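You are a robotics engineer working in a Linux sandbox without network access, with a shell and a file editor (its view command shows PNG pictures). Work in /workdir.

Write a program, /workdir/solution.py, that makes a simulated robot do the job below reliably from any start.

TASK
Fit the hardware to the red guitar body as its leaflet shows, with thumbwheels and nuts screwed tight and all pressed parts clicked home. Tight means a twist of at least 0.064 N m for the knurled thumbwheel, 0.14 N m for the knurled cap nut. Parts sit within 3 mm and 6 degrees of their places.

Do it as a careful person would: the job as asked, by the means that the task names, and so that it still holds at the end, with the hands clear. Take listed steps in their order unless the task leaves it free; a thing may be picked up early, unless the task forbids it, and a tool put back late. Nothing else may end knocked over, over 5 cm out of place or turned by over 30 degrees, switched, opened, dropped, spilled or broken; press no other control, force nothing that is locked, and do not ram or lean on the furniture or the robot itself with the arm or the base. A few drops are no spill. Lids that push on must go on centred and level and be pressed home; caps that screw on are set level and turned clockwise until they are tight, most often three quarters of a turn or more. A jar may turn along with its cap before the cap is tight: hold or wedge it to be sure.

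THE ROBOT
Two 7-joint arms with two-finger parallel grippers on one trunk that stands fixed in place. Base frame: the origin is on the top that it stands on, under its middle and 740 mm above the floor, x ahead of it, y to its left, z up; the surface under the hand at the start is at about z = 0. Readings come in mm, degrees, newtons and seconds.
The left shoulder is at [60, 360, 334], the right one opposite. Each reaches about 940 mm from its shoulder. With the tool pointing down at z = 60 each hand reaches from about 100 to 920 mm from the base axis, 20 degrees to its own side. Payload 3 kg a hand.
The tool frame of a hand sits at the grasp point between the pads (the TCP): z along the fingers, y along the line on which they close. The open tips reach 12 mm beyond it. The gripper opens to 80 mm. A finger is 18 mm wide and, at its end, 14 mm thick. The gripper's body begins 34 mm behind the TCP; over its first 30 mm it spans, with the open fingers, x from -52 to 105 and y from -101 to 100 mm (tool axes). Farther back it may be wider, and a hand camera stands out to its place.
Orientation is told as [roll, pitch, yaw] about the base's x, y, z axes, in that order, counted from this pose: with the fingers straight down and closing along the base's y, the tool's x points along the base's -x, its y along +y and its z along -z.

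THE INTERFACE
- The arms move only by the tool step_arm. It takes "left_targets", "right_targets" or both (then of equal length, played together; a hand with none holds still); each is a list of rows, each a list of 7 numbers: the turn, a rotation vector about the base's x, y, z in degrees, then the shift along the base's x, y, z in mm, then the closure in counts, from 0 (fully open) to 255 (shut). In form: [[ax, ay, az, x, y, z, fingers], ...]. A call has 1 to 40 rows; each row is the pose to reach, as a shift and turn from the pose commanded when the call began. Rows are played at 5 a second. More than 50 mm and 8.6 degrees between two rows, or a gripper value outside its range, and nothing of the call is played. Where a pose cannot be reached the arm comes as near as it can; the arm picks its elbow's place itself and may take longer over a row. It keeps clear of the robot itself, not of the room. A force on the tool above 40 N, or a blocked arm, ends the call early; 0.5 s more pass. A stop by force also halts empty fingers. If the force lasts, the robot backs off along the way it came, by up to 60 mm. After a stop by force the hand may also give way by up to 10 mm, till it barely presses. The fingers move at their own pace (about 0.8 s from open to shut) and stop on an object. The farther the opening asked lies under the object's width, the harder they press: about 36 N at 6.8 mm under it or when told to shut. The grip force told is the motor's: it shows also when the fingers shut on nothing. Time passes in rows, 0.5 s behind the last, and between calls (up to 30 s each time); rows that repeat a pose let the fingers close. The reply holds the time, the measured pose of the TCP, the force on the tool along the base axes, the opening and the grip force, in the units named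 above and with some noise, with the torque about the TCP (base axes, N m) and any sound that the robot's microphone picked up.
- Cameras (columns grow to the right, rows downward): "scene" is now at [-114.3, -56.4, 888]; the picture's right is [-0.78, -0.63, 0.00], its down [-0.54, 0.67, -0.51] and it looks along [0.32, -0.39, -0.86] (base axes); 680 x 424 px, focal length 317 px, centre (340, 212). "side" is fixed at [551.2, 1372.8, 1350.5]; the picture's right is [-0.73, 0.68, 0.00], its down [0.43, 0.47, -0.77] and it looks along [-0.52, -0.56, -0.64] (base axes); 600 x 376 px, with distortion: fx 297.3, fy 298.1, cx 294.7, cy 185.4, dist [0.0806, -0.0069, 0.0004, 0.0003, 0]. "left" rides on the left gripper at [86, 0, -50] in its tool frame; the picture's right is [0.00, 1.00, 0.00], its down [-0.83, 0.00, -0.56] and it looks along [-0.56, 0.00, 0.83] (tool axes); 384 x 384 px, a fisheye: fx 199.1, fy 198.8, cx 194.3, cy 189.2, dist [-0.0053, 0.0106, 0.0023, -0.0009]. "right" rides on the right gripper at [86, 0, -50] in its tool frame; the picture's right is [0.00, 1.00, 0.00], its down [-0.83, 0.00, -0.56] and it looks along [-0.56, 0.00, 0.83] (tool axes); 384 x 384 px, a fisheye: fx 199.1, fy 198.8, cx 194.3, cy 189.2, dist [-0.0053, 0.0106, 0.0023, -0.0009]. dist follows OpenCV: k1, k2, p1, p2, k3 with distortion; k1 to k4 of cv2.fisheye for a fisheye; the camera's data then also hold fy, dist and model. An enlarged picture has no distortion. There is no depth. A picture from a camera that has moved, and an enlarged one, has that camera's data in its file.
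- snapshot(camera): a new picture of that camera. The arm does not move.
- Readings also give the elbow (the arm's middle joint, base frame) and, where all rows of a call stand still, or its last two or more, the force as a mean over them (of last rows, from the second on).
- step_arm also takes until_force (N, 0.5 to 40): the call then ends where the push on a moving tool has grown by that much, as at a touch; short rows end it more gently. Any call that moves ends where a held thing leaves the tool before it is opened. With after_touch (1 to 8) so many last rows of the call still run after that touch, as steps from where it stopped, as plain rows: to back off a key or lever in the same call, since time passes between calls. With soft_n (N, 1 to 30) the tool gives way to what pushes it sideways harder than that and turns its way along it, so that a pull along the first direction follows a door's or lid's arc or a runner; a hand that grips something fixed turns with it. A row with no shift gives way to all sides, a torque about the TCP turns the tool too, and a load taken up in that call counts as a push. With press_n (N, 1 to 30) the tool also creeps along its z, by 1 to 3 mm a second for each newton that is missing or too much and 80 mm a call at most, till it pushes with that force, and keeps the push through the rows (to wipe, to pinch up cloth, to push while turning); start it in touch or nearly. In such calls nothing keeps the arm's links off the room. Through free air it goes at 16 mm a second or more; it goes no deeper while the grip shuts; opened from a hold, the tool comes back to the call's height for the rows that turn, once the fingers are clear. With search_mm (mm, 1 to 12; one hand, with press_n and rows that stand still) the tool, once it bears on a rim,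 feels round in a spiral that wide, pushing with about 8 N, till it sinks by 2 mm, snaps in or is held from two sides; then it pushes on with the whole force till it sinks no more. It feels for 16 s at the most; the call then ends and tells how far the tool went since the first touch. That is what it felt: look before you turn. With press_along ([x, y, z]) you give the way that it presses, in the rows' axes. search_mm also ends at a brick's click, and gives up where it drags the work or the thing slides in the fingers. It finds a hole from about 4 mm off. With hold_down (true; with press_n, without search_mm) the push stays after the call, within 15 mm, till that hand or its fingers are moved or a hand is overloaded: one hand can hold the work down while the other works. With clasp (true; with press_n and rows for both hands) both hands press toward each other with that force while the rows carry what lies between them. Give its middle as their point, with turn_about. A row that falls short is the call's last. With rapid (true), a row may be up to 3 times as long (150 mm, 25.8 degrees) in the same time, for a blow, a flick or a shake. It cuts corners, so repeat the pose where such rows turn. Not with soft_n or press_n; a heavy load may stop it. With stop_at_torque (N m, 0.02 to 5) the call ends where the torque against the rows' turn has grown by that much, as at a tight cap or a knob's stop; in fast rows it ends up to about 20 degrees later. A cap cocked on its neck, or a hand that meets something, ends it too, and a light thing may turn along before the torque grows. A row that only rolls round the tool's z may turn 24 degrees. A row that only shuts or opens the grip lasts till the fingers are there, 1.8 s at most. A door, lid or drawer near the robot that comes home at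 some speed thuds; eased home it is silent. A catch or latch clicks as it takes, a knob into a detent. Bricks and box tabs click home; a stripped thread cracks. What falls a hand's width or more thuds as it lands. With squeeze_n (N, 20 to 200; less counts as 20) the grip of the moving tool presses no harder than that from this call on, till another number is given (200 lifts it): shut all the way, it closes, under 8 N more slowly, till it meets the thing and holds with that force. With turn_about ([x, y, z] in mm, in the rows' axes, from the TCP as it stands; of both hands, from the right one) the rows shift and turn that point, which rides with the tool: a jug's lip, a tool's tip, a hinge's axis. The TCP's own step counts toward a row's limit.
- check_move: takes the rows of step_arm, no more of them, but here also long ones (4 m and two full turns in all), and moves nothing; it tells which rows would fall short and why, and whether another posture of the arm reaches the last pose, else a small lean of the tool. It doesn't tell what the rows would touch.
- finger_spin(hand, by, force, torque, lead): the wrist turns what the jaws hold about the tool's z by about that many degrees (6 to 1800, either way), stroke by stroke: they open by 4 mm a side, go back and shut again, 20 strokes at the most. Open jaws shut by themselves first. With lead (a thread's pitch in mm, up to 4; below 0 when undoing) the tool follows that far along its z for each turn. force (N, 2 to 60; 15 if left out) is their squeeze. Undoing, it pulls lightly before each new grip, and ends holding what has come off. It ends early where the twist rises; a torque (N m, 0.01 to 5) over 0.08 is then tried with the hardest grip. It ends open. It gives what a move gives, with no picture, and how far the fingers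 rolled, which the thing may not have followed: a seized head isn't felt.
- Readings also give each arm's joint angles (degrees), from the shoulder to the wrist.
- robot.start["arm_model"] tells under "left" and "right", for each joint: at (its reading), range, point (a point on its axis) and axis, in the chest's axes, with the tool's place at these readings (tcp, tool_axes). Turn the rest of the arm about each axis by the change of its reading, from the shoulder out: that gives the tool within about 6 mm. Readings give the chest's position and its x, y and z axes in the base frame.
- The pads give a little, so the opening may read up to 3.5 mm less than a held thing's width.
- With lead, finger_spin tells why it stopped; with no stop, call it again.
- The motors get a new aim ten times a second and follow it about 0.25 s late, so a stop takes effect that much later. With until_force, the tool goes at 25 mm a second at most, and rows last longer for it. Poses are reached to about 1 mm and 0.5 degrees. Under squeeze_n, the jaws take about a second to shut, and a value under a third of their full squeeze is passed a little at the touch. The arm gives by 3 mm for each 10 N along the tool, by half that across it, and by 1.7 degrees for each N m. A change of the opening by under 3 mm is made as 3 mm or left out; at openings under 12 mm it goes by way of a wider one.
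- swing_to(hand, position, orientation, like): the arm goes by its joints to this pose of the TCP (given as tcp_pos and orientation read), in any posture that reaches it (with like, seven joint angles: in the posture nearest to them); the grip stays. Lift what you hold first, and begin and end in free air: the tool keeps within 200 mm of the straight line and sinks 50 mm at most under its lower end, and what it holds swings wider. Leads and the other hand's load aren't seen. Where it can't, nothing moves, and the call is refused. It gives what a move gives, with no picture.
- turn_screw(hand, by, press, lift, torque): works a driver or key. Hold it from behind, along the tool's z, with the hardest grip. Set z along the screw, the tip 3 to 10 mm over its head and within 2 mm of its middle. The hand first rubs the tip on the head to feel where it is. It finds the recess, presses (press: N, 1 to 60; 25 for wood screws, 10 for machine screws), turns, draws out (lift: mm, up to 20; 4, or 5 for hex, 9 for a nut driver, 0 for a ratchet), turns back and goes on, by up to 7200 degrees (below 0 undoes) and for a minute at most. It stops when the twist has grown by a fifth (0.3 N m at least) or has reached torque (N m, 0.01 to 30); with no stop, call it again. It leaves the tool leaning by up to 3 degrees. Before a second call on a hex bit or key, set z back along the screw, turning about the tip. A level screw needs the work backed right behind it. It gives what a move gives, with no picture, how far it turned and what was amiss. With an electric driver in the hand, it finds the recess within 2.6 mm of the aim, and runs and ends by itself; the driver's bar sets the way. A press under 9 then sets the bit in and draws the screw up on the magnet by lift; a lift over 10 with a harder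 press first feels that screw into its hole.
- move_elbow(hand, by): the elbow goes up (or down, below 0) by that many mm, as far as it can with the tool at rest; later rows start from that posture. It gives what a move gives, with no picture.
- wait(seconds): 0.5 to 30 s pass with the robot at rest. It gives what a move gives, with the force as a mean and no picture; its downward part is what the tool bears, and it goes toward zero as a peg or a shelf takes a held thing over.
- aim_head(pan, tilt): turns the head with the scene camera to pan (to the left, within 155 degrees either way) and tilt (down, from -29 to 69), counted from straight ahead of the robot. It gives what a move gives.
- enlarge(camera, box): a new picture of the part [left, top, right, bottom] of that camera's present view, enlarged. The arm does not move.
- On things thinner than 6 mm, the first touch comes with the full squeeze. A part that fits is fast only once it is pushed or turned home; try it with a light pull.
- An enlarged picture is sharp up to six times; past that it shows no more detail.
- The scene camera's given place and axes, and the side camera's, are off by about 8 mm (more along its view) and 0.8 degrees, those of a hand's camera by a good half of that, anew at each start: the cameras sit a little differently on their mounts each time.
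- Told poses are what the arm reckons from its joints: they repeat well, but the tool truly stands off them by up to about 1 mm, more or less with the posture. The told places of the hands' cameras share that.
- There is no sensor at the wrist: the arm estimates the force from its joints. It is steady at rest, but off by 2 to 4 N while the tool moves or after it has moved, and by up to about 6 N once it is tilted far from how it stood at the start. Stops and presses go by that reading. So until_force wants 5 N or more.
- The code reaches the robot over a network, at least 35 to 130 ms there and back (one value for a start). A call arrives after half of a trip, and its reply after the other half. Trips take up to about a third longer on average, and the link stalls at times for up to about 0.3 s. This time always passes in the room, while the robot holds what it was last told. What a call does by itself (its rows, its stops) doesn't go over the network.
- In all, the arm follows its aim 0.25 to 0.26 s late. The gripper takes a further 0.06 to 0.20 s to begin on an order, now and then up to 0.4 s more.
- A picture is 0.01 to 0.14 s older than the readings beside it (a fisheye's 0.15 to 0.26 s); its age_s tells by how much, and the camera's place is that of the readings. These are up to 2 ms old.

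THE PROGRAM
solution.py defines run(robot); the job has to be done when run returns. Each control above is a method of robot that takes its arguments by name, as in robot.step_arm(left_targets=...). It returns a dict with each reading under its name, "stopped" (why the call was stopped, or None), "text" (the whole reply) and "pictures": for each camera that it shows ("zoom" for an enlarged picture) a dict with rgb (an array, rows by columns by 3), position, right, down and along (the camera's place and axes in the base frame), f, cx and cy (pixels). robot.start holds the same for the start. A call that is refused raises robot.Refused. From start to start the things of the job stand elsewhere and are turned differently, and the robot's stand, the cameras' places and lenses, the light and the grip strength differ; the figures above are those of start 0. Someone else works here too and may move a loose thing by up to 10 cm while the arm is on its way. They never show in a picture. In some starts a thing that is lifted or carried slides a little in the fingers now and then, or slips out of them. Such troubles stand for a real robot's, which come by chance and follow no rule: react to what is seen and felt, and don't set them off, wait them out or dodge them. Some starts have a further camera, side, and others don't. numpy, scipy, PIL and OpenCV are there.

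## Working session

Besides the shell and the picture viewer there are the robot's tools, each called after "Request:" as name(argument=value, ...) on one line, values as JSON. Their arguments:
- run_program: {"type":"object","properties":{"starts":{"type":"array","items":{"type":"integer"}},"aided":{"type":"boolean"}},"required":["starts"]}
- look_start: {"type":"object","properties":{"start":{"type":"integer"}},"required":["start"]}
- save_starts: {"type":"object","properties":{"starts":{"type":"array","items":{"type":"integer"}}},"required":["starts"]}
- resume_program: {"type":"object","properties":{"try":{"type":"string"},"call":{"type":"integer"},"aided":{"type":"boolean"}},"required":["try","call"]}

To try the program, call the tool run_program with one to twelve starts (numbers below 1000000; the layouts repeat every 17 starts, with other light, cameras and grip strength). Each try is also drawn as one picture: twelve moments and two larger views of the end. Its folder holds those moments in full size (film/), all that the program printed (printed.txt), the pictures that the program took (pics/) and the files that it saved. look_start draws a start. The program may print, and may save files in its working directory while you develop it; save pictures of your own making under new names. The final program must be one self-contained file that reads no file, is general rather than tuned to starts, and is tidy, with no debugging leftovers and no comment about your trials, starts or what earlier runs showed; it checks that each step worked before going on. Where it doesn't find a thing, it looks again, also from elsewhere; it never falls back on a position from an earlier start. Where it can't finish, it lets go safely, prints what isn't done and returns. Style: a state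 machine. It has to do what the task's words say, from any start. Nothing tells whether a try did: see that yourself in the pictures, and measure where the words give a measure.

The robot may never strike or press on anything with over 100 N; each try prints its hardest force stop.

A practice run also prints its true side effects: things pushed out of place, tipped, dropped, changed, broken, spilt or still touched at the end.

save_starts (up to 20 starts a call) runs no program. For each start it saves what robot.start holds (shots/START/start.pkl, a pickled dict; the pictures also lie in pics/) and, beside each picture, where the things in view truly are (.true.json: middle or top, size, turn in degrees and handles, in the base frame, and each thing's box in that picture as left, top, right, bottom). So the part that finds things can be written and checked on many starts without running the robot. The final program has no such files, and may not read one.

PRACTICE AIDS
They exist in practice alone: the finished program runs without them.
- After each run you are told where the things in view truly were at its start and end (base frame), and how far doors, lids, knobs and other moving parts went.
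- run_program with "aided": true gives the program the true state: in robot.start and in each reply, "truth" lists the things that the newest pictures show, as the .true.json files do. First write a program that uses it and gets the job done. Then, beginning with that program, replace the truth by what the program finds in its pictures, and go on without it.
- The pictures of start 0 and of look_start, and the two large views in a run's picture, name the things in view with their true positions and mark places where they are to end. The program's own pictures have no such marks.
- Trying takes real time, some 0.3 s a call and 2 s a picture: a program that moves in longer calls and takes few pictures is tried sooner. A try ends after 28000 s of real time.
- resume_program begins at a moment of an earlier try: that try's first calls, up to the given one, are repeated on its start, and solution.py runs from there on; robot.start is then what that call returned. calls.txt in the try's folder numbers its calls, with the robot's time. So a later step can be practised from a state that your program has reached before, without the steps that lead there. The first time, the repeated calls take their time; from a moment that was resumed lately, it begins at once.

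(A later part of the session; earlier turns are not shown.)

```bash
cd /workdir; bash dev/sl.sh 042_start626 042_start616 042_start618 | sed -E 's/<< +leads[^>]*>> ?//g' | cut -c1-900
```

```text
===== 042_start626
 SURVEY@31
  rel 123/174s tailpiece [117 -578 0] right c135 relay tilt24 ;161/224s SIGHT@161 tailpiece [571 -717 0] right c87 wield tilt52 @200[679 -629][-52 -37] c133 tilt19 SET_DOWN@216
  rel 230/329s thumbwheel [632 -666 0] right c90 relay tilt0 ;  rel 274/382s bridge [158 -464 0] right c312 relay tilt49 ;311/434s SIGHT@311 SEEK@316 INSPECT@323 <<The gold pickup lies tipped by 3 degrees.>> <<INSPECTED gold pickup [ 165. -236.   11.] yaw-138 lie3 -> CHOOSE |>>
336/461s gold pickup [165 -236 0] right c-67 relay tilt35 SET_DOWN@358 INSPECT@369 <<INSPECTED gold pickup [630.   3.  10.] yaw60 lie0 -> CHOOSE |>>
394/538s SIGHT@394 tailpiece [571 -737 0] right c152 wield tilt44 @441[523 -382][3 56] c130 tilt13 @454[522 -326][-3 46] c180 tilt22 @473[528 -285][-0 64] c235 tilt27 @493[533 -220][-1 45] c154 tilt8 SET_DOWN@509
  rel 523/758s knob [523 -176 0] right c107 relay tilt15 ;  rel 570/819s knob [666 -783 0] right c131 relay tilt2 ;  ok 624/886s tailpiece  (-0.2 mm, 0.98).;  ok 682/948s thumbwheel  (+0.2 mm, 0.83).;  ok 796/1219s thumbwheel  (+0.1 mm, 0.88).;917/1494s bridge [111 -677 0] right c90 square tilt0 <<INSERT (bridge): it has slipped out of the fingers>> RECOVER@940 SEEK@942 INSPECT@975 <<INSPECTED bridge [ 173. -751.    7.] yaw0 lie0 -> SEEK |>> SEEK@990 INSPECT@991 <<INSPECTED bridge [ 213. -758.   24.] yaw0 lie0 -> SEEK |>> SEEK@1007 INSPECT@1018 <<INSPECTED bridge [ 307. -782.   15.] yaw0 lie0 -> SEEK |>> SEEK@1035 INSPECT@1036 <<INSPECTED bridge [ 288. -783.   24.] yaw0 lie0 -> SEEK |>> SEEK@1054 INSPECT@1055 
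1111/1795s bridge [139 -734 0] right c81 push[-17 13 0] tilt0 NUDGE@1120 INSPECT@1131 <<The bridge lies tipped by 90 degrees.>> <<INSPECTED bridge [ 132. -726.    8.] yaw51 lie90 -> CHOOSE |>>
1155/1862s bridge [132 -726 0] right c101 push[-16 14 0] tilt0 NUDGE@1170 INSPECT@1178 <<The bridge lies tipped by 90 degrees.>> <<INSPECTED bridge [ 125. -721.    8.] yaw50 lie90 -> CHOOSE |>>
1202/1933s bridge [125 -721 0] right c70 push[-16 14 0] tilt0 NUDGE@1215 INSPECT@1226 <<The bridge lies tipped by 90 degrees.>> <<INSPECTED bridge [ 114. -711.    8.] yaw-129 lie90 -> CHOOSE |>>
1245/1994s bridge [114 -711 0] right c62 push[16 -14 0] tilt0 NUDGE@1253 INSPECT@1264 <<The bridge lies tipped by 90 degrees.>> <<INSPECTED bridge [ 118. -715.    8.] yaw50 lie90 -> CHOOSE |>>
1288/2050s bridge [118 -715 0] right c53 push[-16 14 0] tilt0 NUDGE@1296 INSPECT@1302 <<The bridge lies tipped by 90 degrees.>> <<INSPECTED bridge [ 104. -703.    8.] yaw50 lie90 -> CHOOSE |>>
1320/2100s bridge [104 -703 0] right c76 push[-16 14 0] tilt0 NUDGE@1328 INSPECT@1338 <<The bridge lies tipped by 90 degrees.>> <<INSPECTED bridge [  92. -694.    8.] yaw50 lie90 -> CHOOSE |>>
1353/2150s bridge [92 -694 0] right c106 push[-16 14 0] tilt0 NUDGE@1361 INSPECT@1372 <<The bridge lies tipped by 90 degrees.>> <<INSPECTED bridge [  80. -684.    8.] yaw44 lie90 -> CHOOSE |>>
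1387/2201s bridge [80 -684 0] right c129 push[-15 15 0] tilt0 NUDGE@1399 INSPECT@1410 <<The bridge lies tipped by 90 degrees.>> <<INSPECTED bridge [  76. -679.    8.] yaw44 lie90 -> CHOOSE |>>
1434/2267s bridge [76 -679 0] right c126 push[-15 15 0] tilt0 NUDGE@1449 INSPECT@1455 <<The bridge lies tipped by 90 degrees.>> <<INSPECTED bridge [  70. -674.    8.] yaw43 lie90 -> CHOOSE |>>
1475/2326s bridge [70 -674 0] right c133 push[-15 16 0] tilt0 NUDGE@1488 INSPECT@1498 <<The bridge lies tipped by 90 degrees.>> <<INSPECTED bridge [  62. -667.    8.] yaw43 lie90 -> CHOOSE |>>
1518/2386s bridge [62 -667 0] right c147 push[-14 16 0] tilt0 NUDGE@1534 INSPECT@1545 <<The bridge lies tipped by 90 degrees.>> <<INSPECTED bridge [  55. -658.    8.] yaw42 lie90 -> CHOOSE |>>
1560/2443s bridge [55 -658 0] right c122 push[-14 16 0] tilt0 NUDGE@1568 INSPECT@1576 <<The bridge lies tipped by 90 degrees.>> <<INSPECTED bridge [  48. -653.    8.] yaw41 lie90 -> CHOOSE |>>
1591/2487s bridge [48 -653 0] right c144 push[-14 16 0] tilt0 NUDGE@1599 INSPECT@1607 <<The bridge lies tipped by 90 degrees.>> <<INSPECTED bridge [  46. -649.    8.] yaw41 lie90 -> CHOOSE |>>
1621/2532s bridge [46 -649 0] right c159 push[-14 16 0] tilt0 NUDGE@1629 INSPECT@1635 <<The bridge lies tipped by 90 degrees.>> <<INSPECTED bridge [  41. -645.    8.] yaw40 lie90 -> CHOOSE |>>
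1649/2576s bridge [41 -645 0] right c179 push[-14 16 0] tilt0 NUDGE@1657 INSPECT@1668 <<The bridge lies tipped by 90 degrees.>> <<INSPECTED bridge [  38. -642.    8.] yaw40 lie90 -> CHOOSE |>>
1682/2625s bridge [38 -642 0] right c200 push[-14 16 0] tilt0 NUDGE@1690 INSPECT@1700 <<The bridge lies tipped by 90 degrees.>> <<INSPECTED bridge [  29. -631.    8.] yaw40 lie90 -> CHOOSE |>>
1714/2672s bridge [29 -631 0] right c168 push[-14 16 0] tilt0 NUDGE@1722 INSPECT@1728 <<The bridge lies tipped by 90 degrees.>> <<INSPECTED bridge [  26. -626.    8.] yaw41 lie90 -> CHOOSE |>>
1742/2716s bridge [26 -626 0] right c228 push[-14 16 0] tilt0 NUDGE@1750 INSPECT@1761 <<The bridge lies tipped by 90 degrees.>> <<INSPECTED bridge [  19. -620.    8.] yaw41 lie90 -> CHOOSE |>>
1777/2766s bridge [19 -620 0] right c270 push[-14 16 0] tilt0 NUDGE@1797 INSPECT@1807 <<The bridge lies tipped by 90 degrees.>> <<INSPECTED bridge [  14. -613.    8.] yaw41 lie90 -> CHOOSE |>>
1823/2830s bridge [14 -613 0] right c202 push[-14 16 0] tilt0 NUDGE@1838 INSPECT@1846 <<The bridge lies tipped by 90 degrees.>> <<INSPECTED bridge [   6. -602.    8.] yaw-140 lie90 -> CHOOSE |>>
1863/2889s bridge [6 -602 0] right c112 relay tilt24 <<PICK (bridge): the hand did not get down to it>> RECOVER@1881 SEEK@1883 INSPECT@1888 <<The bridge lies tipped by 90 degrees.>> <<INSPECTED bridge [   5. -600.    8.] yaw37 lie90 -> CHOOSE |>>
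1907/2956s bridge [5 -600 0] right c279 push[-13 17 0] tilt0 NUDGE@1921 INSPECT@1932 <<The bridge lies tipped by 90 degrees.>> <<INSPECTED bridge [   1. -593.    8.] yaw36 lie90 -> CHOOSE |>>
1951/3016s bridge [1 -593 0] right c127 relay tilt24 SET_DOWN@1968 INSPECT@1980 <<The bridge lies tipped by 90 degrees.>> <<INSPECTED bridge [ 570. -717.    8.] yaw0 lie90 -> CHOOSE |>>
2001/3089s bridge [570 -717 0] right c28 push[-0 21 0] tilt0 NUDGE@2012 INSPECT@2020 <<The bridge lies tipped by 86 degrees.>> <<INSPECTED bridge [ 570. -707.    8.] yaw3 lie86 -> CHOOSE |>>
2049/3162s bridge [570 -707 0] right c17 push[-1 20 0] tilt0 NUDGE@2057 INSPECT@2068 <<The bridge lies tipped by 90 degrees.>> <<INSPECTED bridge [ 570. -689.    8.] yaw2 lie90 -> CHOOSE |>>
2098/3231s bridge [570 -689 0] right c17 push[-1 21 0] tilt0 NUDGE@2106 INSPECT@2114 <<The bridge lies tipped by 90 degrees.>> <<INSPECTED bridge [ 569. -676.    8.] yaw2 lie90 -> CHOOSE |>>
2146/3297s bridge [569 -676 0] right c18 push[-1 21 0] tilt0 NUDGE@2154 INSPECT@2165 <<The bridge lies tipped by 87 degrees.>> <<INSPECTED bridge [ 568. -662.    8.] yaw2 lie87 -> CHOOSE |>>
2192/3360s bridge [568 -662 0] right c18 push[-1 21 0] tilt0 NUDGE@2200 INSPECT@2206 <<The bridge lies tipped by 90 degrees.>> <<INSPECTED bridge [ 568. -647.    8.] yaw6 lie90 -> CHOOSE |>>
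2234/3419s bridge [568 -647 0] right c36 push[-2 21 0] tilt0 NUDGE@2242 INSPECT@2253 <<The bridge lies tipped by 90 degrees.>> <<INSPECTED bridge [ 566. -635.    8.] yaw6 lie90 -> CHOOSE |>>
2284/3486s bridge [566 -635 0] right c93 relay tilt9 SET_DOWN@2300 INSPECT@2309 <<The bridge lies tipped by 90 degrees.>> <<INSPECTED bridge [ 592. -717.    8.] yaw1 lie90 -> CHOOSE |>>
2338/3567s bridge [592 -717 0] right c36 push[-0 21 0] tilt0 NUDGE@2346 INSPECT@2357 <<The bridge lies tipped by 90 degrees.>> <<INSPECTED bridge [ 592. -701.    8.] yaw1 lie90 -> CHOOSE |>>
2388/3636s bridge [592 -701 0] right c28 push[-0 21 0] tilt0 NUDGE@2396 INSPECT@2407 <<The bridge lies tipped by 90 degrees.>> <<INSPECTED bridge [ 591. -691.    8.] yaw-2 lie90 -> CHOOSE |>>
2426/3693s bridge [591 -691 0] right c27 push[1 21 0] tilt0 NUDGE@2434 INSPECT@2440 <<The bridge lies tipped by 90 degrees.>> <<INSPECTED bridge [ 591. -681.    8.] yaw-2 lie90 -> CHOOSE |>>
2471/3757s bridge [591 -681 0] right c24 push[1 21 0] tilt0 NUDGE@2479 INSPECT@2485 <<The bridge lies tipped by 90 degrees.>> <<INSPECTED bridge [ 591. -663.    8.] yaw-2 lie90 -> CHOOSE |>>
2511/3814s bridge [591 -663 0] right c21 push[1 21 0] tilt0 NUDGE@2519 INSPECT@2530 <<The bridge lies tipped by 90 degrees.>> <<INSPECTED bridge [ 591. -653.    8.] yaw-1 lie90 -> CHOOSE |>>
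2558/3880s bridge [591 -653 0] right c30 push[0 21 0] tilt0 NUDGE@2566 INSPECT@2574 <<The bridge lies tipped by 90 degrees.>> <<INSPECTED bridge [ 592. -638.    8.] yaw-7 lie90 -> CHOOSE |>>
  rel 2603/3944s output jack [469 -645 0] right c25 relay tilt0 ;  rel 2639/3998s output jack [511 -717 0] right c30 relay tilt0 ;  rel 2671/4042s output jack [511 -715 0] right c39 relay tilt0 ;  rel 2708/4092s output jack [509 -716 0] right c32 relay tilt0 ;  rel 2747/4142s output jack [510 -715 0] right c30 relay tilt0 ;  rel 2781/4189s output jack [510 -717 0] right c30 relay tilt0 ;  rel 2817/4234s output jack [510 -716 0] right c33 relay tilt0 ;  rel 2851/4280s output jack [511 -717 0] right c31 relay tilt0 ;2888/4328s bridge [592 -638 0] right c458 push[-6 -57 0] tilt19 NUDGE@2899 SIGHT@2906 bridge [579 -688 0] right c29 push[-9 -19 -0] tilt0 NUDGE@2925 INSPECT@2931 <<The bridge lies tipped by 133 degrees.>> <<INSPECTED bridge [ 572. -704.    9.] yaw-24 lie133 -> CHOOSE |>>

===== 042_start616
 SURVEY@35
  rel 140/208s thumbwheel [65 -588 0] right c167 relay tilt26 ;  rel 174/252s black pickup [147 -232 0] left c191 relay tilt6 ;  rel 243/348s gold pickup [45 -222 0] left c209 relay tilt24 ;287/406s SIGHT@287 SEEK@288 INSPECT@303 <<INSPECTED toggle switch [ 109. -518.   18.] yaw16 lie0 -> CHOOSE |>>
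  rel 316/443s toggle switch [109 -518 0] right c228 relay tilt37 ;355/498s SIGHT@355 tailpiece [216 -759 0] right c88 wield tilt52 @400[454 -406][14 8] c681 tilt24 SET_DOWN@417
429/627s SIGHT@429 tailpiece [180 -747 0] right c87 wield tilt52 @471[452 -404][14 9] c742 tilt28 <<RAKE (tailpiece): the hand did not get down to it>> RECOVER@480 SET_DOWN@481 INSPECT@493 <<INSPECTED tailpiece [ 200. -747.    6.] yaw0 lie0 -> CHOOSE |>>
513/765s knob [452 -404 0] right c882 drag[6 -2 0] tilt11 NUDGE@522 INSPECT@529 <<INSPECTED knob [ 458. -406.    9.] yaw-118 lie0 -> CHOOSE |>>
554/840s tailpiece [200 -747 0] right c88 wield tilt52 @585[457 -406][8 5] c794 tilt14 @598[462 -397][15 26] c198 tilt21 @615[480 -377][-1 54] c212 tilt31 @640[485 -326][-1 37] c290 tilt42 @659[485 -291][-7 45] c148 tilt15 @676[485 -247][-7 40] c150 tilt12 @694[485 -207][8 27] c157 tilt6 SET_DOWN@705
  rel 718/1131s knob [498 -194 0] right c140 relay tilt23 ;  ok 771/1201s tailpiece  (+0.2 mm, 0.98).;  ok 826/1263s thumbwheel  (-0.1 mm, 0.73).;  ok 931/1519s thumbwheel  (+0.2 mm, 0.86).;  ok 1047/1789s bridge  (+0.3 mm, 0.83).;  ok 1102/1854s cap nut  (-0.1 mm, 0.71).;  ok 1256/2226s cap nut  (-0.3 mm, 0.76).;  ok 1400/2584s battery  (+0.2 mm, 0.79).;  ok 1454/2645s black pickup  (-2.2 mm, 0.90).;  ok 1504/2703s gold pickup  (-1.6 mm, 1.00).;1559/2766s pickguard [448 -115 14] right c29 square tilt0 REL:h2.7 PRESS@1604 <<The pickguard lies beside its place.>> <<The pickguard is not home yet (+6.9 mm, 0.36).>>
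1628/2863s SIGHT@1628 SEEK@1635 INSPECT@1639 <<INSPECTED pickguard [ 249. -367.   60.] yaw87 lie0 -> CHOOSE |>>
1652/2891s pickguard [249 -367 59] right c400 relay tilt48 SET_DOWN@1673 <<SET_DOWN (pickguard): it has slipped out of the fingers>> RECOVER@1675 SEEK@1676 INSPECT@1682 <<The pickguard lies tipped by 10 degrees.>> <<INSPECTED pickguard [ 264. -367.   63.] yaw106 lie10 -> CHOOSE |>>
1696/2953s pickguard [264 -367 55] right c448 push[-1 -9 0] tilt26 NUDGE@1704 SIGHT@1715 SEEK@1719 INSPECT@1723 <<The pickguard lies tipped by 10 degrees.>> <<INSPECTED pickguard [ 264. -367.   63.] yaw106 lie10 -> CHOOSE |>>
1737/3027s pickguard [264 -367 55] right c491 push[-8 -4 0] tilt15 NUDGE@1745 SIGHT@1757 SEEK@1761 INSPECT@1765 <<The pickguard lies tipped by 10 degrees.>> <<INSPECTED pickguard [ 264. -367.   63.] yaw106 lie10 -> CHOOSE |>>
1779/3103s pickguard [264 -367 55] right c540 push[-4 8 0] tilt8 NUDGE@1793 SIGHT@1805 SEEK@1813 INSPECT@1817 <<INSPECTED pickguard [ 461. -158.   10.] yaw0 lie0 -> SEEK |>> SEEK@1840 INSPECT@1846 <<The pickguard lies tipped by 10 degrees.>> <<INSPECTED pickguard [ 264. -368.   63.] yaw106 lie10 -> CHOOSE |>>
1859/3222s pickguard [264 -368 55] right c539 push[-5 8 0] tilt9 NUDGE@1870 SIGHT@1882 SEEK@1891 INSPECT@1895 <<INSPECTED pickguard [ 464. -157.   10.] yaw0 lie0 -> SEEK |>> SEEK@1915 INSPECT@1921 <<The pickguard lies tipped by 10 degrees.>> <<INSPECTED pickguard [ 264. -367.   63.] yaw106 lie10 -> CHOOSE |>>
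1934/3337s pickguard [264 -367 55] left c512 push[-27 -8 0] tilt3 NUDGE@1948 SIGHT@1955 SEEK@1959 INSPECT@1968 <<INSPECTED pickguard [ 463. -157.   10.] yaw0 lie0 -> SEEK |>> SEEK@1989 INSPECT@1995 <<The pickguard lies tipped by 4 degrees.>> <<INSPECTED pickguard [ 263. -368.   60.] yaw107 lie4 -> CHOOSE |>>
2008/3463s pickguard [263 -368 55] left c165 relay tilt0 SET_DOWN@2039 <<SET_DOWN (pickguard): it has slipped out of the fingers>> RECOVER@2043 SURVEY@2044
2142/3644s pickguard [202 -94 0] right c170 square tilt0 <<LOCATE (pickguard): it is not where it was>> RECOVER@2150 SEEK@2151 INSPECT@2163 <<INSPECTED pickguard [427. -39.  10.] yaw0 lie0 -> SEEK |>> SEEK@2183 INSPECT@2184 <<INSPECTED pickguard [427. -79.  10.] yaw0 lie0 -> SEEK |>> SEEK@2201 INSPECT@2205 <<INSPECTED pickguard [ 437. -126.   10.] yaw0 lie0 -> SEEK |>> SEEK@2226 INSPECT@2227 <<The pickguard lies tipped by 180 degrees.>> <<INSPECTED pickguard [ 336. -103.   19.] yaw21 lie180 -> CHOOSE |>>
2249/3793s pickguard [336 -103 18] right c-104 relay tilt7 <<PICK (pickguard): the fingers shut to 0.0 mm>> RECOVER@2262 SEEK@2265 INSPECT@2269 <<INSPECTED pickguard [ 354. -132.   10.] yaw0 lie0 -> SEEK |>> SEEK@2285 INSPECT@2286 <<INSPECTED pickguard [343. -94.  22.] yaw0 lie0 -> SEEK |>> SEEK@2303 INSPECT@2304 <<INSPECTED pickguard [ 436. -126.   10.] yaw0 lie0 -> SEEK |>> SEEK@2324 INSPECT@2329 <<The pickguard lies tipped by 34 degrees.>> <<INSPECTED pickguard [434.  96.  28.] yaw-93 lie34 -> CHOOSE |>>
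2355/3943s pickguard [434 96 0] right c405 drag[-10 -24 0] tilt0 NUDGE@2364 SIGHT@2371 SEEK@2376 INSPECT@2380 <<INSPECTED pickguard [ 394. -117.   10.] yaw0 lie0 -> SEEK |>> SEEK@2403 INSPECT@2404 <<INSPECTED pickguard [418. -44.  10.] yaw0 lie0 -> SEEK |>> SEEK@2423 INSPECT@2424 <<INSPECTED pickguard [376. -84.  22.] yaw0 lie0 -> SEEK |>> SEEK@2443 INSPECT@2444 <<INSPECTED pickguard [ 447. -114.   10.] yaw0 lie0 -> SEEK |>> SEEK@2464 INSPECT@2469 <<The pickguard lies tipped by 25 degrees.>> <<INSPECTED pickguard [435.  94.  13.] yaw-88 lie25 -> CHOOSE |>>
2497/4157s pickguard [435 94 0] right c385 push[-2 14 0] tilt11 NUDGE@2510 SIGHT@2521 SEEK@2526 INSPECT@2530 <<INSPECTED pickguard [ 394. -118.   10.] yaw0 lie0 -> SEEK |>> SEEK@2553 INSPECT@2554 <<INSPECTED pickguard [421. -42.  10.] yaw0 lie0 -> SEEK |>> SEEK@2575 INSPECT@2576 <<INSPECTED pickguard [459.  94.  88.] yaw0 lie0 -> SEEK |>> SEEK@2597 INSPECT@2598 <<INSPECTED pickguard [374. -82.  22.] yaw0 lie0 -> SEEK |>> SEEK@2621 INSPECT@2622 <<INSPECTED pickguard [ 447. -114.   10.] yaw0 lie0 -> SEEK |>> SEEK@2641 INSPECT@2646 <<The pickguard lies tipped by 170 degrees.>> <<INSPECTED pickguard
2664/4394s pickguard [438 99 0] right c408 push[-2 9 0] tilt10 NUDGE@2674 SIGHT@2686 SEEK@2693 INSPECT@2700 <<INSPECTED pickguard [422. -43.  10.] yaw0 lie0 -> SEEK |>> SEEK@2723 INSPECT@2724 <<The pickguard lies tipped by 133 degrees.>> <<INSPECTED pickguard [501.  93.  84.] yaw-100 lie133 -> CHOOSE |>>

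===== 042_start618
 SURVEY@31
  rel 125/167s tailpiece [670 -636 0] right c152 relay tilt14 ;170/220s SIGHT@170 bridge [237 -523 0] right c197 relay tilt33 SET_DOWN@192 <<SET_DOWN (bridge): it has slipped out of the fingers>> RECOVER@196 SEEK@197 INSPECT@239 <<The bridge lies tipped by 180 degrees.>> <<INSPECTED bridge [ 230. -531.    7.] yaw-115 lie180 -> CHOOSE |>>
253/323s bridge [230 -531 0] right c190 push[-21 10 0] tilt0 NUDGE@268 INSPECT@279 <<INSPECTED bridge [ 230. -531.    7.] yaw-114 lie0 -> CHOOSE |>>
  rel 295/382s bridge [230 -531 0] right c158 relay tilt25 ;327/435s SIGHT@327 tailpiece [270 -17 0] right c39 wield tilt52 @355[404 -103][-16 21] c344 tilt29 @368[400 -100][1 16] c554 tilt5 SET_DOWN@384
395/566s SIGHT@395 SEEK@399 INSPECT@403 <<INSPECTED cap nut [ 400. -108.   41.] yaw0 lie0 -> SEEK |>> SEEK@417 INSPECT@421 <<INSPECTED cap nut [ 400. -100.    7.] yaw-91 lie0 -> CHOOSE |>>
435/618s cap nut [400 -100 0] right c602 drag[-2 40 0] tilt1 NUDGE@443 INSPECT@455 <<INSPECTED cap nut [397. -60.   7.] yaw-91 lie0 -> SEEK |>> SEEK@469 INSPECT@473 <<The cap nut lies tipped by 90 degrees.>> <<INSPECTED cap nut [400. -86.   9.] yaw178 lie90 -> CHOOSE |>>
487/719s cap nut [400 -86 0] right c-145 relay tilt15 <<PICK (cap nut): the fingers shut to 0.0 mm>> RECOVER@506 SEEK@509 INSPECT@517 <<The cap nut lies tipped by 90 degrees.>> <<INSPECTED cap nut [398. -92.   9.] yaw-155 lie90 -> CHOOSE |>>
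530/779s cap nut [398 -92 0] right c385 relay tilt5 <<PICK (cap nut): the fingers shut to 0.0 mm>> RECOVER@552 SEEK@555 INSPECT@574 <<The cap nut lies tipped by 90 degrees.>> <<INSPECTED cap nut [401. -95.   9.] yaw-167 lie90 -> CHOOSE |>>
  rel 588/865s tailpiece [310 23 0] right c61 wield tilt52 ;624/931s SIGHT@624 cap nut [401 -96 0] right c452 drag[-21 62 -0] tilt3 NUDGE@637 INSPECT@644 <<INSPECTED cap nut [375. -36.   9.] yaw-163 lie90 -> SEEK |>> SEEK@658 INSPECT@662 <<The cap nut lies tipped by 180 degrees.>> <<INSPECTED cap nut [396. -81.   8.] yaw-39 lie180 -> CHOOSE |>>
676/1023s cap nut [396 -81 0] right c-204 relay tilt12 SET_DOWN@697 INSPECT@707 <<The cap nut lies tipped by 90 degrees.>> <<INSPECTED cap nut [212. -72.   9.] yaw-28 lie90 -> CHOOSE |>>
722/1086s cap nut [212 -72 0] right c-1 relay tilt4 SET_DOWN@740 INSPECT@753 <<INSPECTED cap nut [232. -73.   7.] yaw-46 lie0 -> CHOOSE |>>
766/1146s SIGHT@766 tailpiece [310 23 0] right c127 wield tilt48 @805[502 -262][2 9] c643 tilt23 @821[501 -258][8 4] c775 tilt19 SET_DOWN@836
846/1284s SIGHT@846 tailpiece [310 3 0] right c60 wield tilt52 @880[501 -258][14 9] c678 tilt12 @896[500 -257][15 9] c826 tilt35 SET_DOWN@915
927/1421s SIGHT@927 cap nut [500 -257 0] right c922 drag[9 3 -0] tilt12 NUDGE@942 INSPECT@954 <<INSPECTED cap nut [ 500. -257.    7.] yaw-132 lie0 -> CHOOSE |>>
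969/1489s tailpiece [310 43 0] right c84 wield tilt52 @1001[500 -258][8 4] c1049 tilt24 SET_DOWN@1017
1028/1595s SIGHT@1028 tailpiece [310 23 0] right c187 wield tilt38 @1066[500 -257][14 8] c1121 tilt38 SET_DOWN@1080
1091/1711s SIGHT@1091 cap nut [498 -256 0] right c1040 drag[8 0 0] tilt9 NUDGE@1105 INSPECT@1117 <<INSPECTED cap nut [ 498. -256.    7.] yaw-162 lie0 -> CHOOSE |>>
1134/1780s cap nut [498 -256 0] right c1100 drag[6 -2 0] tilt8 NUDGE@1145 INSPECT@1157 <<INSPECTED cap nut [ 501. -257.    7.] yaw-85 lie0 -> CHOOSE |>>
1177/1856s cap nut [501 -257 0] right c1320 drag[6 2 0] tilt11 NUDGE@1186 INSPECT@1193 <<INSPECTED cap nut [ 506. -254.    7.] yaw-172 lie0 -> CHOOSE |>>
1213/1926s tailpiece [310 43 0] right c103 wield tilt52 @1245[506 -255][12 16] c537 tilt24 @1262[506 -247][14 17] c418 tilt28 @1283[515 -235][3 39] c184 tilt26 @1304[518 -199][-1 65] c173 tilt19 @1324[507 -180][12 60] c158 tilt23 SET_DOWN@1338
  rel 1349/2162s cap nut [514 -123 0] left c402 relay tilt10 ;  rel 1419/2253s black pickup [106 -115 0] right c189 relay tilt24 ;1459/2310s SIGHT@1459 SEEK@1464 INSPECT@1473 <<The gold pickup lies tipped by 3 degrees.>> <<INSPECTED gold pickup [ 160. -240.   11.] yaw-79 lie3 -> CHOOSE |>>
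1489/2342s gold pickup [160 -240 0] right c-15 relay tilt35 SET_DOWN@1511 INSPECT@1523 <<INSPECTED gold pickup [ 231. -637.   10.] yaw-90 lie0 -> CHOOSE |>>
  rel 1539/2403s control panel [79 -591 0] right c168 relay tilt14 ;  rel 1589/2472s knob [656 -528 0] right c135 relay tilt12 ;  ok 1635/2526s tailpiece  (-0.2 mm, 0.96).;  ok 1689/2588s thumbwheel  (+0.1 mm, 0.84).;1799/2848s thumbwheel [571 -640 0] right c36 square tilt0 <<LOCATE (thumbwheel): it is not where it was>> RECOVER@1809 SEEK@1811 INSPECT@1818 <<INSPECTED thumbwheel [ 563. -706.    4.] yaw89 lie0 -> CHOOSE |>>
  rel 1845/2901s thumbwheel [563 -706 0] right c101 relay tilt15 ;  ok 1880/2946s thumbwheel  (-0.0 mm, 0.87).;  ok 2007/3221s bridge  (-0.1 mm, 0.83).;  ok 2064/3281s cap nut  (-0.1 mm, 0.74).;  ok 2201/3628s cap nut  (+0.2 mm, 0.70).;  ok 2348/3995s battery  (+0.0 mm, 1.07).;  ok 2399/4048s black pickup  (-1.1 mm, 0.85).;  ok 2452/4106s gold pickup  (-1.2 mm, 1.05).;  ok 2501/4158s pickguard  (+1.1 mm, 1.12).;  ok 2557/4229s pickup ring  (+0.0 mm, 1.28).;  ok 2620/4295s pickup ring  (-0.0 mm, 1.19).;2676/4359s toggle switch [315 -592 0] right c46 square tilt0 SNA:h0.1 REL:h-1.4! OK (+0.1 mm, 0.64).
```

```bash
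cd /workdir; sed -n 1,360p src/70_job.py
```

```text
# ---------------------------------------------------------------------------------- the job

State = Enum("State", "START FIND_GUITAR SURVEY SIGHT SEEK INSPECT CHOOSE PLAN LOCATE NUDGE PICK RAKE SET_DOWN CARRY INSERT "
                      "SNAP RELEASE SCREW PRESS CHECK REVIEW RECOVER FINISH DONE")


class Job:
    """The state machine. Each state is the method of its name and returns the next state.

    The right arm fits each part from a square grasp. A part that lies too awkwardly for that is a chore:
    either arm first moves it into the open. Where the fingers do not get round it, it is raked out with the
    end of a long part, or nudged out with the fingertips.
    """

    PATIENCE = 40        # strikes that one seat may cost
    COMFORTABLE = 350    # the highest cost of a grasp with which a part is fitted

    def __init__(self, robot):
        self.room, self.seats = Room(), leaflet()
        self.arms = self.right, self.left = Arm(robot, "right", self.room), Arm(robot, "left", self.room)
        self.right.other, self.left.other = self.left, self.right
        self.arm = self.right
        self.random = np.random.default_rng(0)
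        self.chores = []             # the last one is done first
        self.overviews = []
        self.search = None           # for a lost part: the overviews that are still to be taken again, and the leads
        self.strikes = self.surveys = 0
        self.part = self.grasp = None
        self.stuck = None            # the part that is to be raked out with this one
        self.held = None             # the part's pose in the tool frame, while it is in the hand
        self.righted = False         # whether it lay tipped when it was taken
        self.misfit = False          # whether something has gone wrong since
        self.first_sight = None      # that pose as the hand's camera saw it after the grip, and how sure that was
        self.place = None            # the seat's pose as the part is turned to go in, in the guitar's frame
        self.guitar = None           # the guitar's pose as it was last seen from close above the seat
        self.inserted = False        # whether the part has been let go in its seat
        self.fast = False            # whether it has been felt to be home or tight
        self.reworks = 0             # how often it has been pressed or screwed since

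    @property
    def seat(self):
        """The first seat of the leaflet that is still empty."""
        return next((seat for seat in self.seats if not seat.done), None)

    @property
    def wanted(self):
        return Counter(seat.kind for seat in self.seats if not seat.done)

    def run(self):
        state = State.START
        while state is not State.DONE:
            try:
                following = getattr(self, state.name.lower())()
            except Exception as setback:    # a Setback, or a fit that fails on a picture that shows too little
                print(f"{state.name}{f' ({self.part.kind.name})' if self.part else ''}: {setback}")
                self.strikes += 1
                following = State.DONE if state is State.FINISH else State.RECOVER
            state = State.FINISH if self.strikes > self.PATIENCE and following is not State.DONE else following

    # -- finding things

    def start(self):
        """Takes the left hand up and out of the way."""
        T = self.left.tool
        T[0, 3], T[2, 3] = min(T[0, 3], 400), 420
        self.left.move(T)
        self.left.park()
        self.right.rest = np.array(Arm.PARKED["right"], float)
        return State.FIND_GUITAR

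    def find_guitar(self):
        for x, y, z in ((400, -300, 380), (380, -80, 420), (340, -420, 450), (400, 150, 420)):
            if self.arm.go(pose(x, y, z, pitch=24) @ FINGERS_DOWN):
                view = self.arm.look((x - 20, y, GUITAR_TOP), 450)
                rough = spot_guitar(view)
                if rough is not None:
                    self.room.guitar, _, _ = fit_guitar([view], GUITAR_CAVITIES, rough, self.arm.error)
                    self.calibrate(self.arm, [view])
                    return State.SURVEY
        raise Setback("the guitar is not in sight")

    def survey(self):
        """Looks over the whole bench for the parts that are still to be fitted, each time from other places."""
        room, self.part, self.search = self.room, None, None
        self.take_up(self.right)
        self.arm.set_gap(80)
        shift = ((0, 0, 0), (-60, 80, 0), (45, 130, 0))[self.surveys % 3]
        overviews = [Overview(self.arm, point, 140) for point in self.viewpoints() + shift if self.arm.face(point, 380)]
        views = [copy.copy(overview.view) for overview in overviews]
        self.arm.usual_mat = np.mean([view.mat for view in views], (0, 1, 2))
        centre, half = carry(room.guitar, np.array([-35.0, 110, 0])), (400, 565)
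        sightings = find_parts(views, room, centre, half, self.wanted)
        fitted = [part for part in room.parts if part.fitted]
        known = [replace(part, score=0) for part in room.loose]
        room.parts = fitted + sift(sightings + known, self.wanted, fitted)
        missing = self.wanted - Counter(part.kind.upright for part in room.loose)
        for kind in missing if self.surveys else ():
            self.part = self.part or self.find_lost(kind, views, centre, half, {0, kind.rest, GUITAR_TOP}, 0.1)
        room.clutter = find_clutter(views, room, centre, half)
        self.chores = [part for kind in reversed(self.wanted) for part in room.loose
                       if part.kind.upright is kind and self.will_be_awkward(part)]
        for overview in overviews:
            overview.parts = [replace(part) for part in room.parts]
        self.overviews = self.overviews or overviews + [
            Overview(self.arm, point, 165) for point in carry(room.guitar, np.array([(0.0, 100, 0), (0, -75, 0)]))
            if self.arm.face(point, 380)]
        self.surveys += 1
        if self.part:
            room.parts.append(self.part)
        return State.INSPECT if self.part else State.CHOOSE

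    def sight(self):
        """Looks at the part from close above."""
        place = self.part.pose[:3, 3]
        self.arm.set_gap(80)
        if self.arm.face(place, 240):
            view = self.arm.look(place, self.part.kind.radius + 50)
            if self.find_again(self.part, [view], 45, [place[2]]):
                self.part.sighted = True
                return State.CHOOSE
        return State.SEEK

    def seek(self):
        """Takes the overviews again, from the place where the part was outward, till something new in them may be the part."""
        part = self.part
        self.take_up(self.right)
        self.arm.set_gap(80)
        self.search = self.search or (sorted(self.overviews, key=lambda overview: apart(pose(*overview.point), part.pose)
                                             - 60 * overview.over_guitar), [replace(part, score=min(part.score, 0.5))])
        untaken, leads = self.search

        def promise(lead):
            return lead.score * 0.6 ** sum(apart(lead.pose, place) < 8 for place, _ in self.room.tried[-6:-1])

        while True:
            leads[:] = [lead for lead in leads if all(apart(lead.pose, decoy.pose) > 8 for decoy in self.room.decoys)]
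            best = max(leads, key=promise, default=None)
            if best and promise(best) > max(0.12, 0.58 - 0.06 * (len(self.overviews) - len(untaken))):
                part.kind, part.pose = best.kind, best.pose
                return State.INSPECT
            if not untaken:
                break
            overview = untaken.pop(0)
            if self.arm.journey(overview.posture):
                leads += overview.leads(self.arm.look(overview.point, overview.half), part)
        self.room.parts.remove(part)
        self.strikes += 3
        return State.SURVEY

    def inspect(self):
        """Looks at the part from close above and from three sides, to tell for sure that it is there and how it lies."""
        part, views = self.part, []
        self.take_up(self.right)
        self.arm.set_gap(80)
        middle = carry(part.pose, part.kind.height / 2 * UP)
        for toward in (UP, *((part.pose @ pose(yaw=yaw, pitch=35))[:3, 2] for yaw in (90, 0, -90))):
            if self.arm.face(middle, 230, toward=unit(toward * (1, 1, 0) + abs(toward[2]) * UP)):
                views.append(self.arm.look(middle, part.kind.upright.radius + 45))
        found = study(views, self.room, part, self.random) if views else part
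        if merit(found, [other for other in self.room.parts if other is not part]) < 0.04 - 0.008 * self.strikes:
            self.room.decoys.append(replace(part))
            self.strikes += 1
            return State.SEEK
        part.kind, part.pose, part.score, part.sighted = found.kind, found.pose, found.score, True
        if self.lies_in_seat():
            self.chores = [chore for chore in self.chores if chore is not part]
            self.guitar, self.inserted, self.fast, self.reworks = self.room.guitar, True, False, 0
            return State.SCREW if self.seat.torque else State.PRESS
        if part.kind is not part.kind.upright:
            print(f"The {part.kind.name} lies tipped by {lean(part.kind.lie):.0f} degrees.")
        if part not in self.chores and (part.kind is not part.kind.upright or part.pose[2, 3] > part.kind.rest + 1):
            self.chores.append(part)
        return State.CHOOSE

    # -- choosing what to do

    def choose(self):
        """Takes on the next chore, or else the part for the next seat that is easiest to get."""
        self.chores = [part for part in self.chores if part.tries <= 10]
        self.part, self.stuck = self.chores[-1] if self.chores else None, None
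        self.search, self.room.decoys = None, []
        if self.part:
            return State.PLAN if self.part.sighted else State.SIGHT
        if not self.seat:
            return State.FINISH
        options = [(Approach(self.arms, self.room, part, self.random).to_fit(), part)
                   for part in self.room.loose if part.kind.upright is self.seat.kind]
        if not options:
            print(f"The {self.seat.kind.name} has not been found.")
            self.part = Part(self.seat.kind, self.room.guitar)
            self.room.parts.append(self.part)
            self.strikes += 5
            return State.SEEK
        self.grasp, self.part = min(options, key=lambda option: (option[0].cost, option[1].tries))
        if self.grasp.cost < self.COMFORTABLE + 20 * self.strikes:
            return State.LOCATE
        self.part.tries = min(self.part.tries, 5)
        self.chores.append(self.part)
        self.strikes += 3
        return State.CHOOSE

    def plan(self):
        """Finds a way to move an awkward part. The longer that fails, the farther round it its neighbours have to go first."""
        part = self.part
        part.tries += 1
        approach = Approach(self.arms, self.room, part, self.random)
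        self.grasp = approach.to_topple()
        if self.grasp.cost < 400:
            return State.LOCATE
        self.grasp = min(self.grasp, approach.to_move(), key=lambda grasp: grasp.cost - 300 * (grasp.arc is None))
        if self.grasp.cost < (450 if part.kind is part.kind.upright or part.tries > 4 else 650):
            return State.LOCATE
        gaps = {other: other.kind.body.distance(carry(inverse(other.pose) @ part.pose, part.kind.skin(4))).min()
                for other in self.room.loose if other.tries < (1 if other in self.chores else 8) and not other.on_its_stand}
        if min(gaps.values(), default=np.inf) < min(25 + 12 * part.tries, 80):
            self.put_first(min(gaps, key=gaps.get))
            return State.CHOOSE
        rakes = [other for other in self.room.loose if other.kind in RAKES and other not in self.chores and other.tries < 6]
        nudge = approach.to_nudge(self.grasp)
        if rakes:
            grasp, rake = min(((Approach(self.arms, self.room, rake, self.random).to_wield(), rake) for rake in rakes),
                              key=lambda option: option[0].cost + 200 * (option[1].kind is BRIDGE))
            if approach.to_rake(rake.kind, inverse((grasp if grasp.grip else end_grasps(rake.kind)[0]).tool)).cost < nudge.cost:
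                self.grasp, self.part, self.stuck = grasp, rake, part
                self.put_first(rake)
                part.tries -= grasp.cost > self.COMFORTABLE
                return State.CHOOSE if grasp.cost > self.COMFORTABLE else State.LOCATE
        self.grasp = nudge
        part.tries += np.isinf(nudge.cost)
        return State.CHOOSE if np.isinf(nudge.cost) else State.LOCATE

    def locate(self):
        """Goes above the part and finds exactly where it lies."""
        arm, part = self.grasp.arm, self.part
        self.room.tried.append((part.pose, part.pose @ self.grasp.tool))
        self.take_up(arm)
        arm.travel(self.grasp.posture)
        arm.set_gap(self.grasp.gap)
        arm.way = way_out(self.room, part.pose @ self.grasp.tool)
        views = self.look_closer([])
        arm.glide(backed(self.room, part.pose @ self.grasp.tool, 35))
        self.look_closer(views)
        part.sighted = False
        return State.PICK if self.grasp.push is None else State.NUDGE

    # -- moving parts

    def nudge(self):
        """Pushes or drags the part out of its corner with the fingertips, or rolls it over."""
        self.stroke(self.part, self.grasp, 3 * self.grasp.drag)
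        may_tip = self.grasp.arc is not None or (self.grasp.drag and not self.part.kind.upright.symmetry)
        return State.INSPECT if may_tip else State.SIGHT

    def pick(self):
        arm, part, grasp = self.arm, self.part, self.grasp
        short = self.reach_down(part.pose @ grasp.tool)
        if short > 2 and not (self.chores and bite(grasp.grip, inverse(part.pose @ grasp.grip.frame) @ arm.tool) > 2.5):
            raise Setback("the hand did not get down to it")
        arm.set_gap(0)
        if not self.is_holding():
            raise Setback(f"the fingers shut to {arm.read('finger_gap')} mm")
        self.held, self.misfit = gripped(part, grasp.grip, arm.tool), False
        aside = Approach(self.arms, self.room, part, self.random).elbow_room(arm.tool, grasp.grip.width)
        self.righted = part.kind is not part.kind.upright
        if self.righted:
            self.turn_up()
        self.first_sight = self.see_held(self.held)
        if aside.any():
            arm.move(pose(*aside) @ arm.tool, pace=3, until_force=12)
        arm.load = carry(self.held, part.kind.skin(8))
        arm.rise()
        return State.RAKE if self.stuck else State.SET_DOWN if self.chores else State.CARRY

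    def rake(self):
        """Pushes the stuck part toward the open with the far end of the held one, till the fingers can get at it."""
        arm, part = self.arm, self.stuck
        for number in range(9):
            place = part.pose[:3, 3]
            if not (arm.face(place, 250, pitch=0) and self.follow_slide()
                    and self.find_again(part, [arm.look(place, part.kind.radius + 50)], 45, [place[2]])):
                break
            approach = Approach(self.arms, self.room, part, self.random)
            if approach.is_within_grasp():
                break
            stroke = approach.to_rake(self.part.kind, self.held)
            if stroke.cost > (900 if number else 1e4):
                break
            self.room.tried.append((part.pose, part.pose @ stroke.tool))
            arm.travel(stroke.posture)
            self.stroke(part, stroke, 1.5)
        if not number:
            self.room.tried += [(part.pose, arm.tool)] * 3
        part.sighted = False
        return State.SET_DOWN

    def set_down(self):
        """Puts the part in a roomy place, from where it can be taken squarely."""
        arm, part, grip = self.arm, self.part, self.part.kind.upright.grips[0]
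        gap = np.clip(self.grasp.grip.width + (20 if self.righted else 7), 14, 80)
        uses = [[make_grasp(grip, turn, 0, max(grip.tips, 1)) for turn in (0, 180)]]
        if part.kind in RAKES and len(self.chores) > 1:
            uses.append(end_grasps(part.kind)[2:4])
        for self.held, uses in ((self.held, uses), (self.held, uses[:1]), (inverse(self.grasp.tool), uses[:1])):
            posture, spot = choose_spot(arm, self.right.carrying(), self.room, part, self.held, gap, uses, self.random)
            if spot is not None:
                break
        else:
            posture, spot = self.grasp.posture, part.pose
        arm.travel(posture)
        self.follow_slide()
        tool = spot @ inverse(self.held)
        arm.glide(raised(tool, 35))
        if not arm.move(raised(tool, 6), pace=5, until_force=8):
            arm.move(raised(tool, -1.5), pace=1.5, until_force=8)
        if arm.tool[2, 3] > tool[2, 3] + 5 and not self.misfit:
            self.room.clutter.append(carry(spot, at_height(part.kind.rim[0], 30)))
            raise Setback("something lies where it was to go")
        self.let_go(gap)
        part.pose = spot
        self.chores = [chore for chore in self.chores if chore is not part]
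        arm.rise()
        return State.INSPECT if self.righted or self.misfit else State.CHOOSE

    def carry(self):
        """Brings the part above its seat, turned so that the hand has the most room there."""
        arm, seat = self.arm, self.seat
        places = seat.pose @ offsets(yaw=seat.kind.turns(15))
        tools = self.room.guitar @ raised(places, seat.catch) @ inverse(self.held)
        posture, best = self.best_at_seat(tools, self.grasp.grip.width + 4)
        if posture is None or lean(tools[0] @ FINGERS_DOWN) > 8:
            self.chores.append(self.part)
            self.strikes += 3
            raise Setback("it cannot be fitted as it lies in the fingers")
        arm.travel(posture)
        self.place = places[best]
        self.guitar = self.room.guitar
        return State.INSERT

    # -- fitting parts

    def insert(self):
        """Lines the part up by eye and lowers it till it rests."""
        arm, seat = self.arm, self.seat
        arm.ease(raised(self.seated_tool(), seat.entry + 12), within=0.6)
        if not self.follow_slide():
            raise Setback("it has shifted in the fingers")
        self.see_guitar()
        seated = self.seated_tool()
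        arm.ease(raised(seated, seat.entry + 3), pace=10)
        arm.snapped = False
        tips = FINGERTIP + (0, self.grasp.grip.width / 2, 0)
        lowest = GUITAR_TOP + 0.7 - carry(seated, np.r_[tips, tips * (1, -1, 1)])[:, 2].min()
        arm.move(raised(seated, max(-3, lowest)), pace=1.5, until_force=9)
        highest = max(seat.catch, lowest) + min(2.5, (seat.entry - seat.catch) / 2)
        if self.height() > highest and self.is_holding() and not arm.snapped:
            arm.press(8, rows=5, search_mm=4)
        if not arm.snapped and (self.height() > highest or not self.is_holding()):
            raise Setback(f"it sticks {self.height():.1f} mm above its seat")
```

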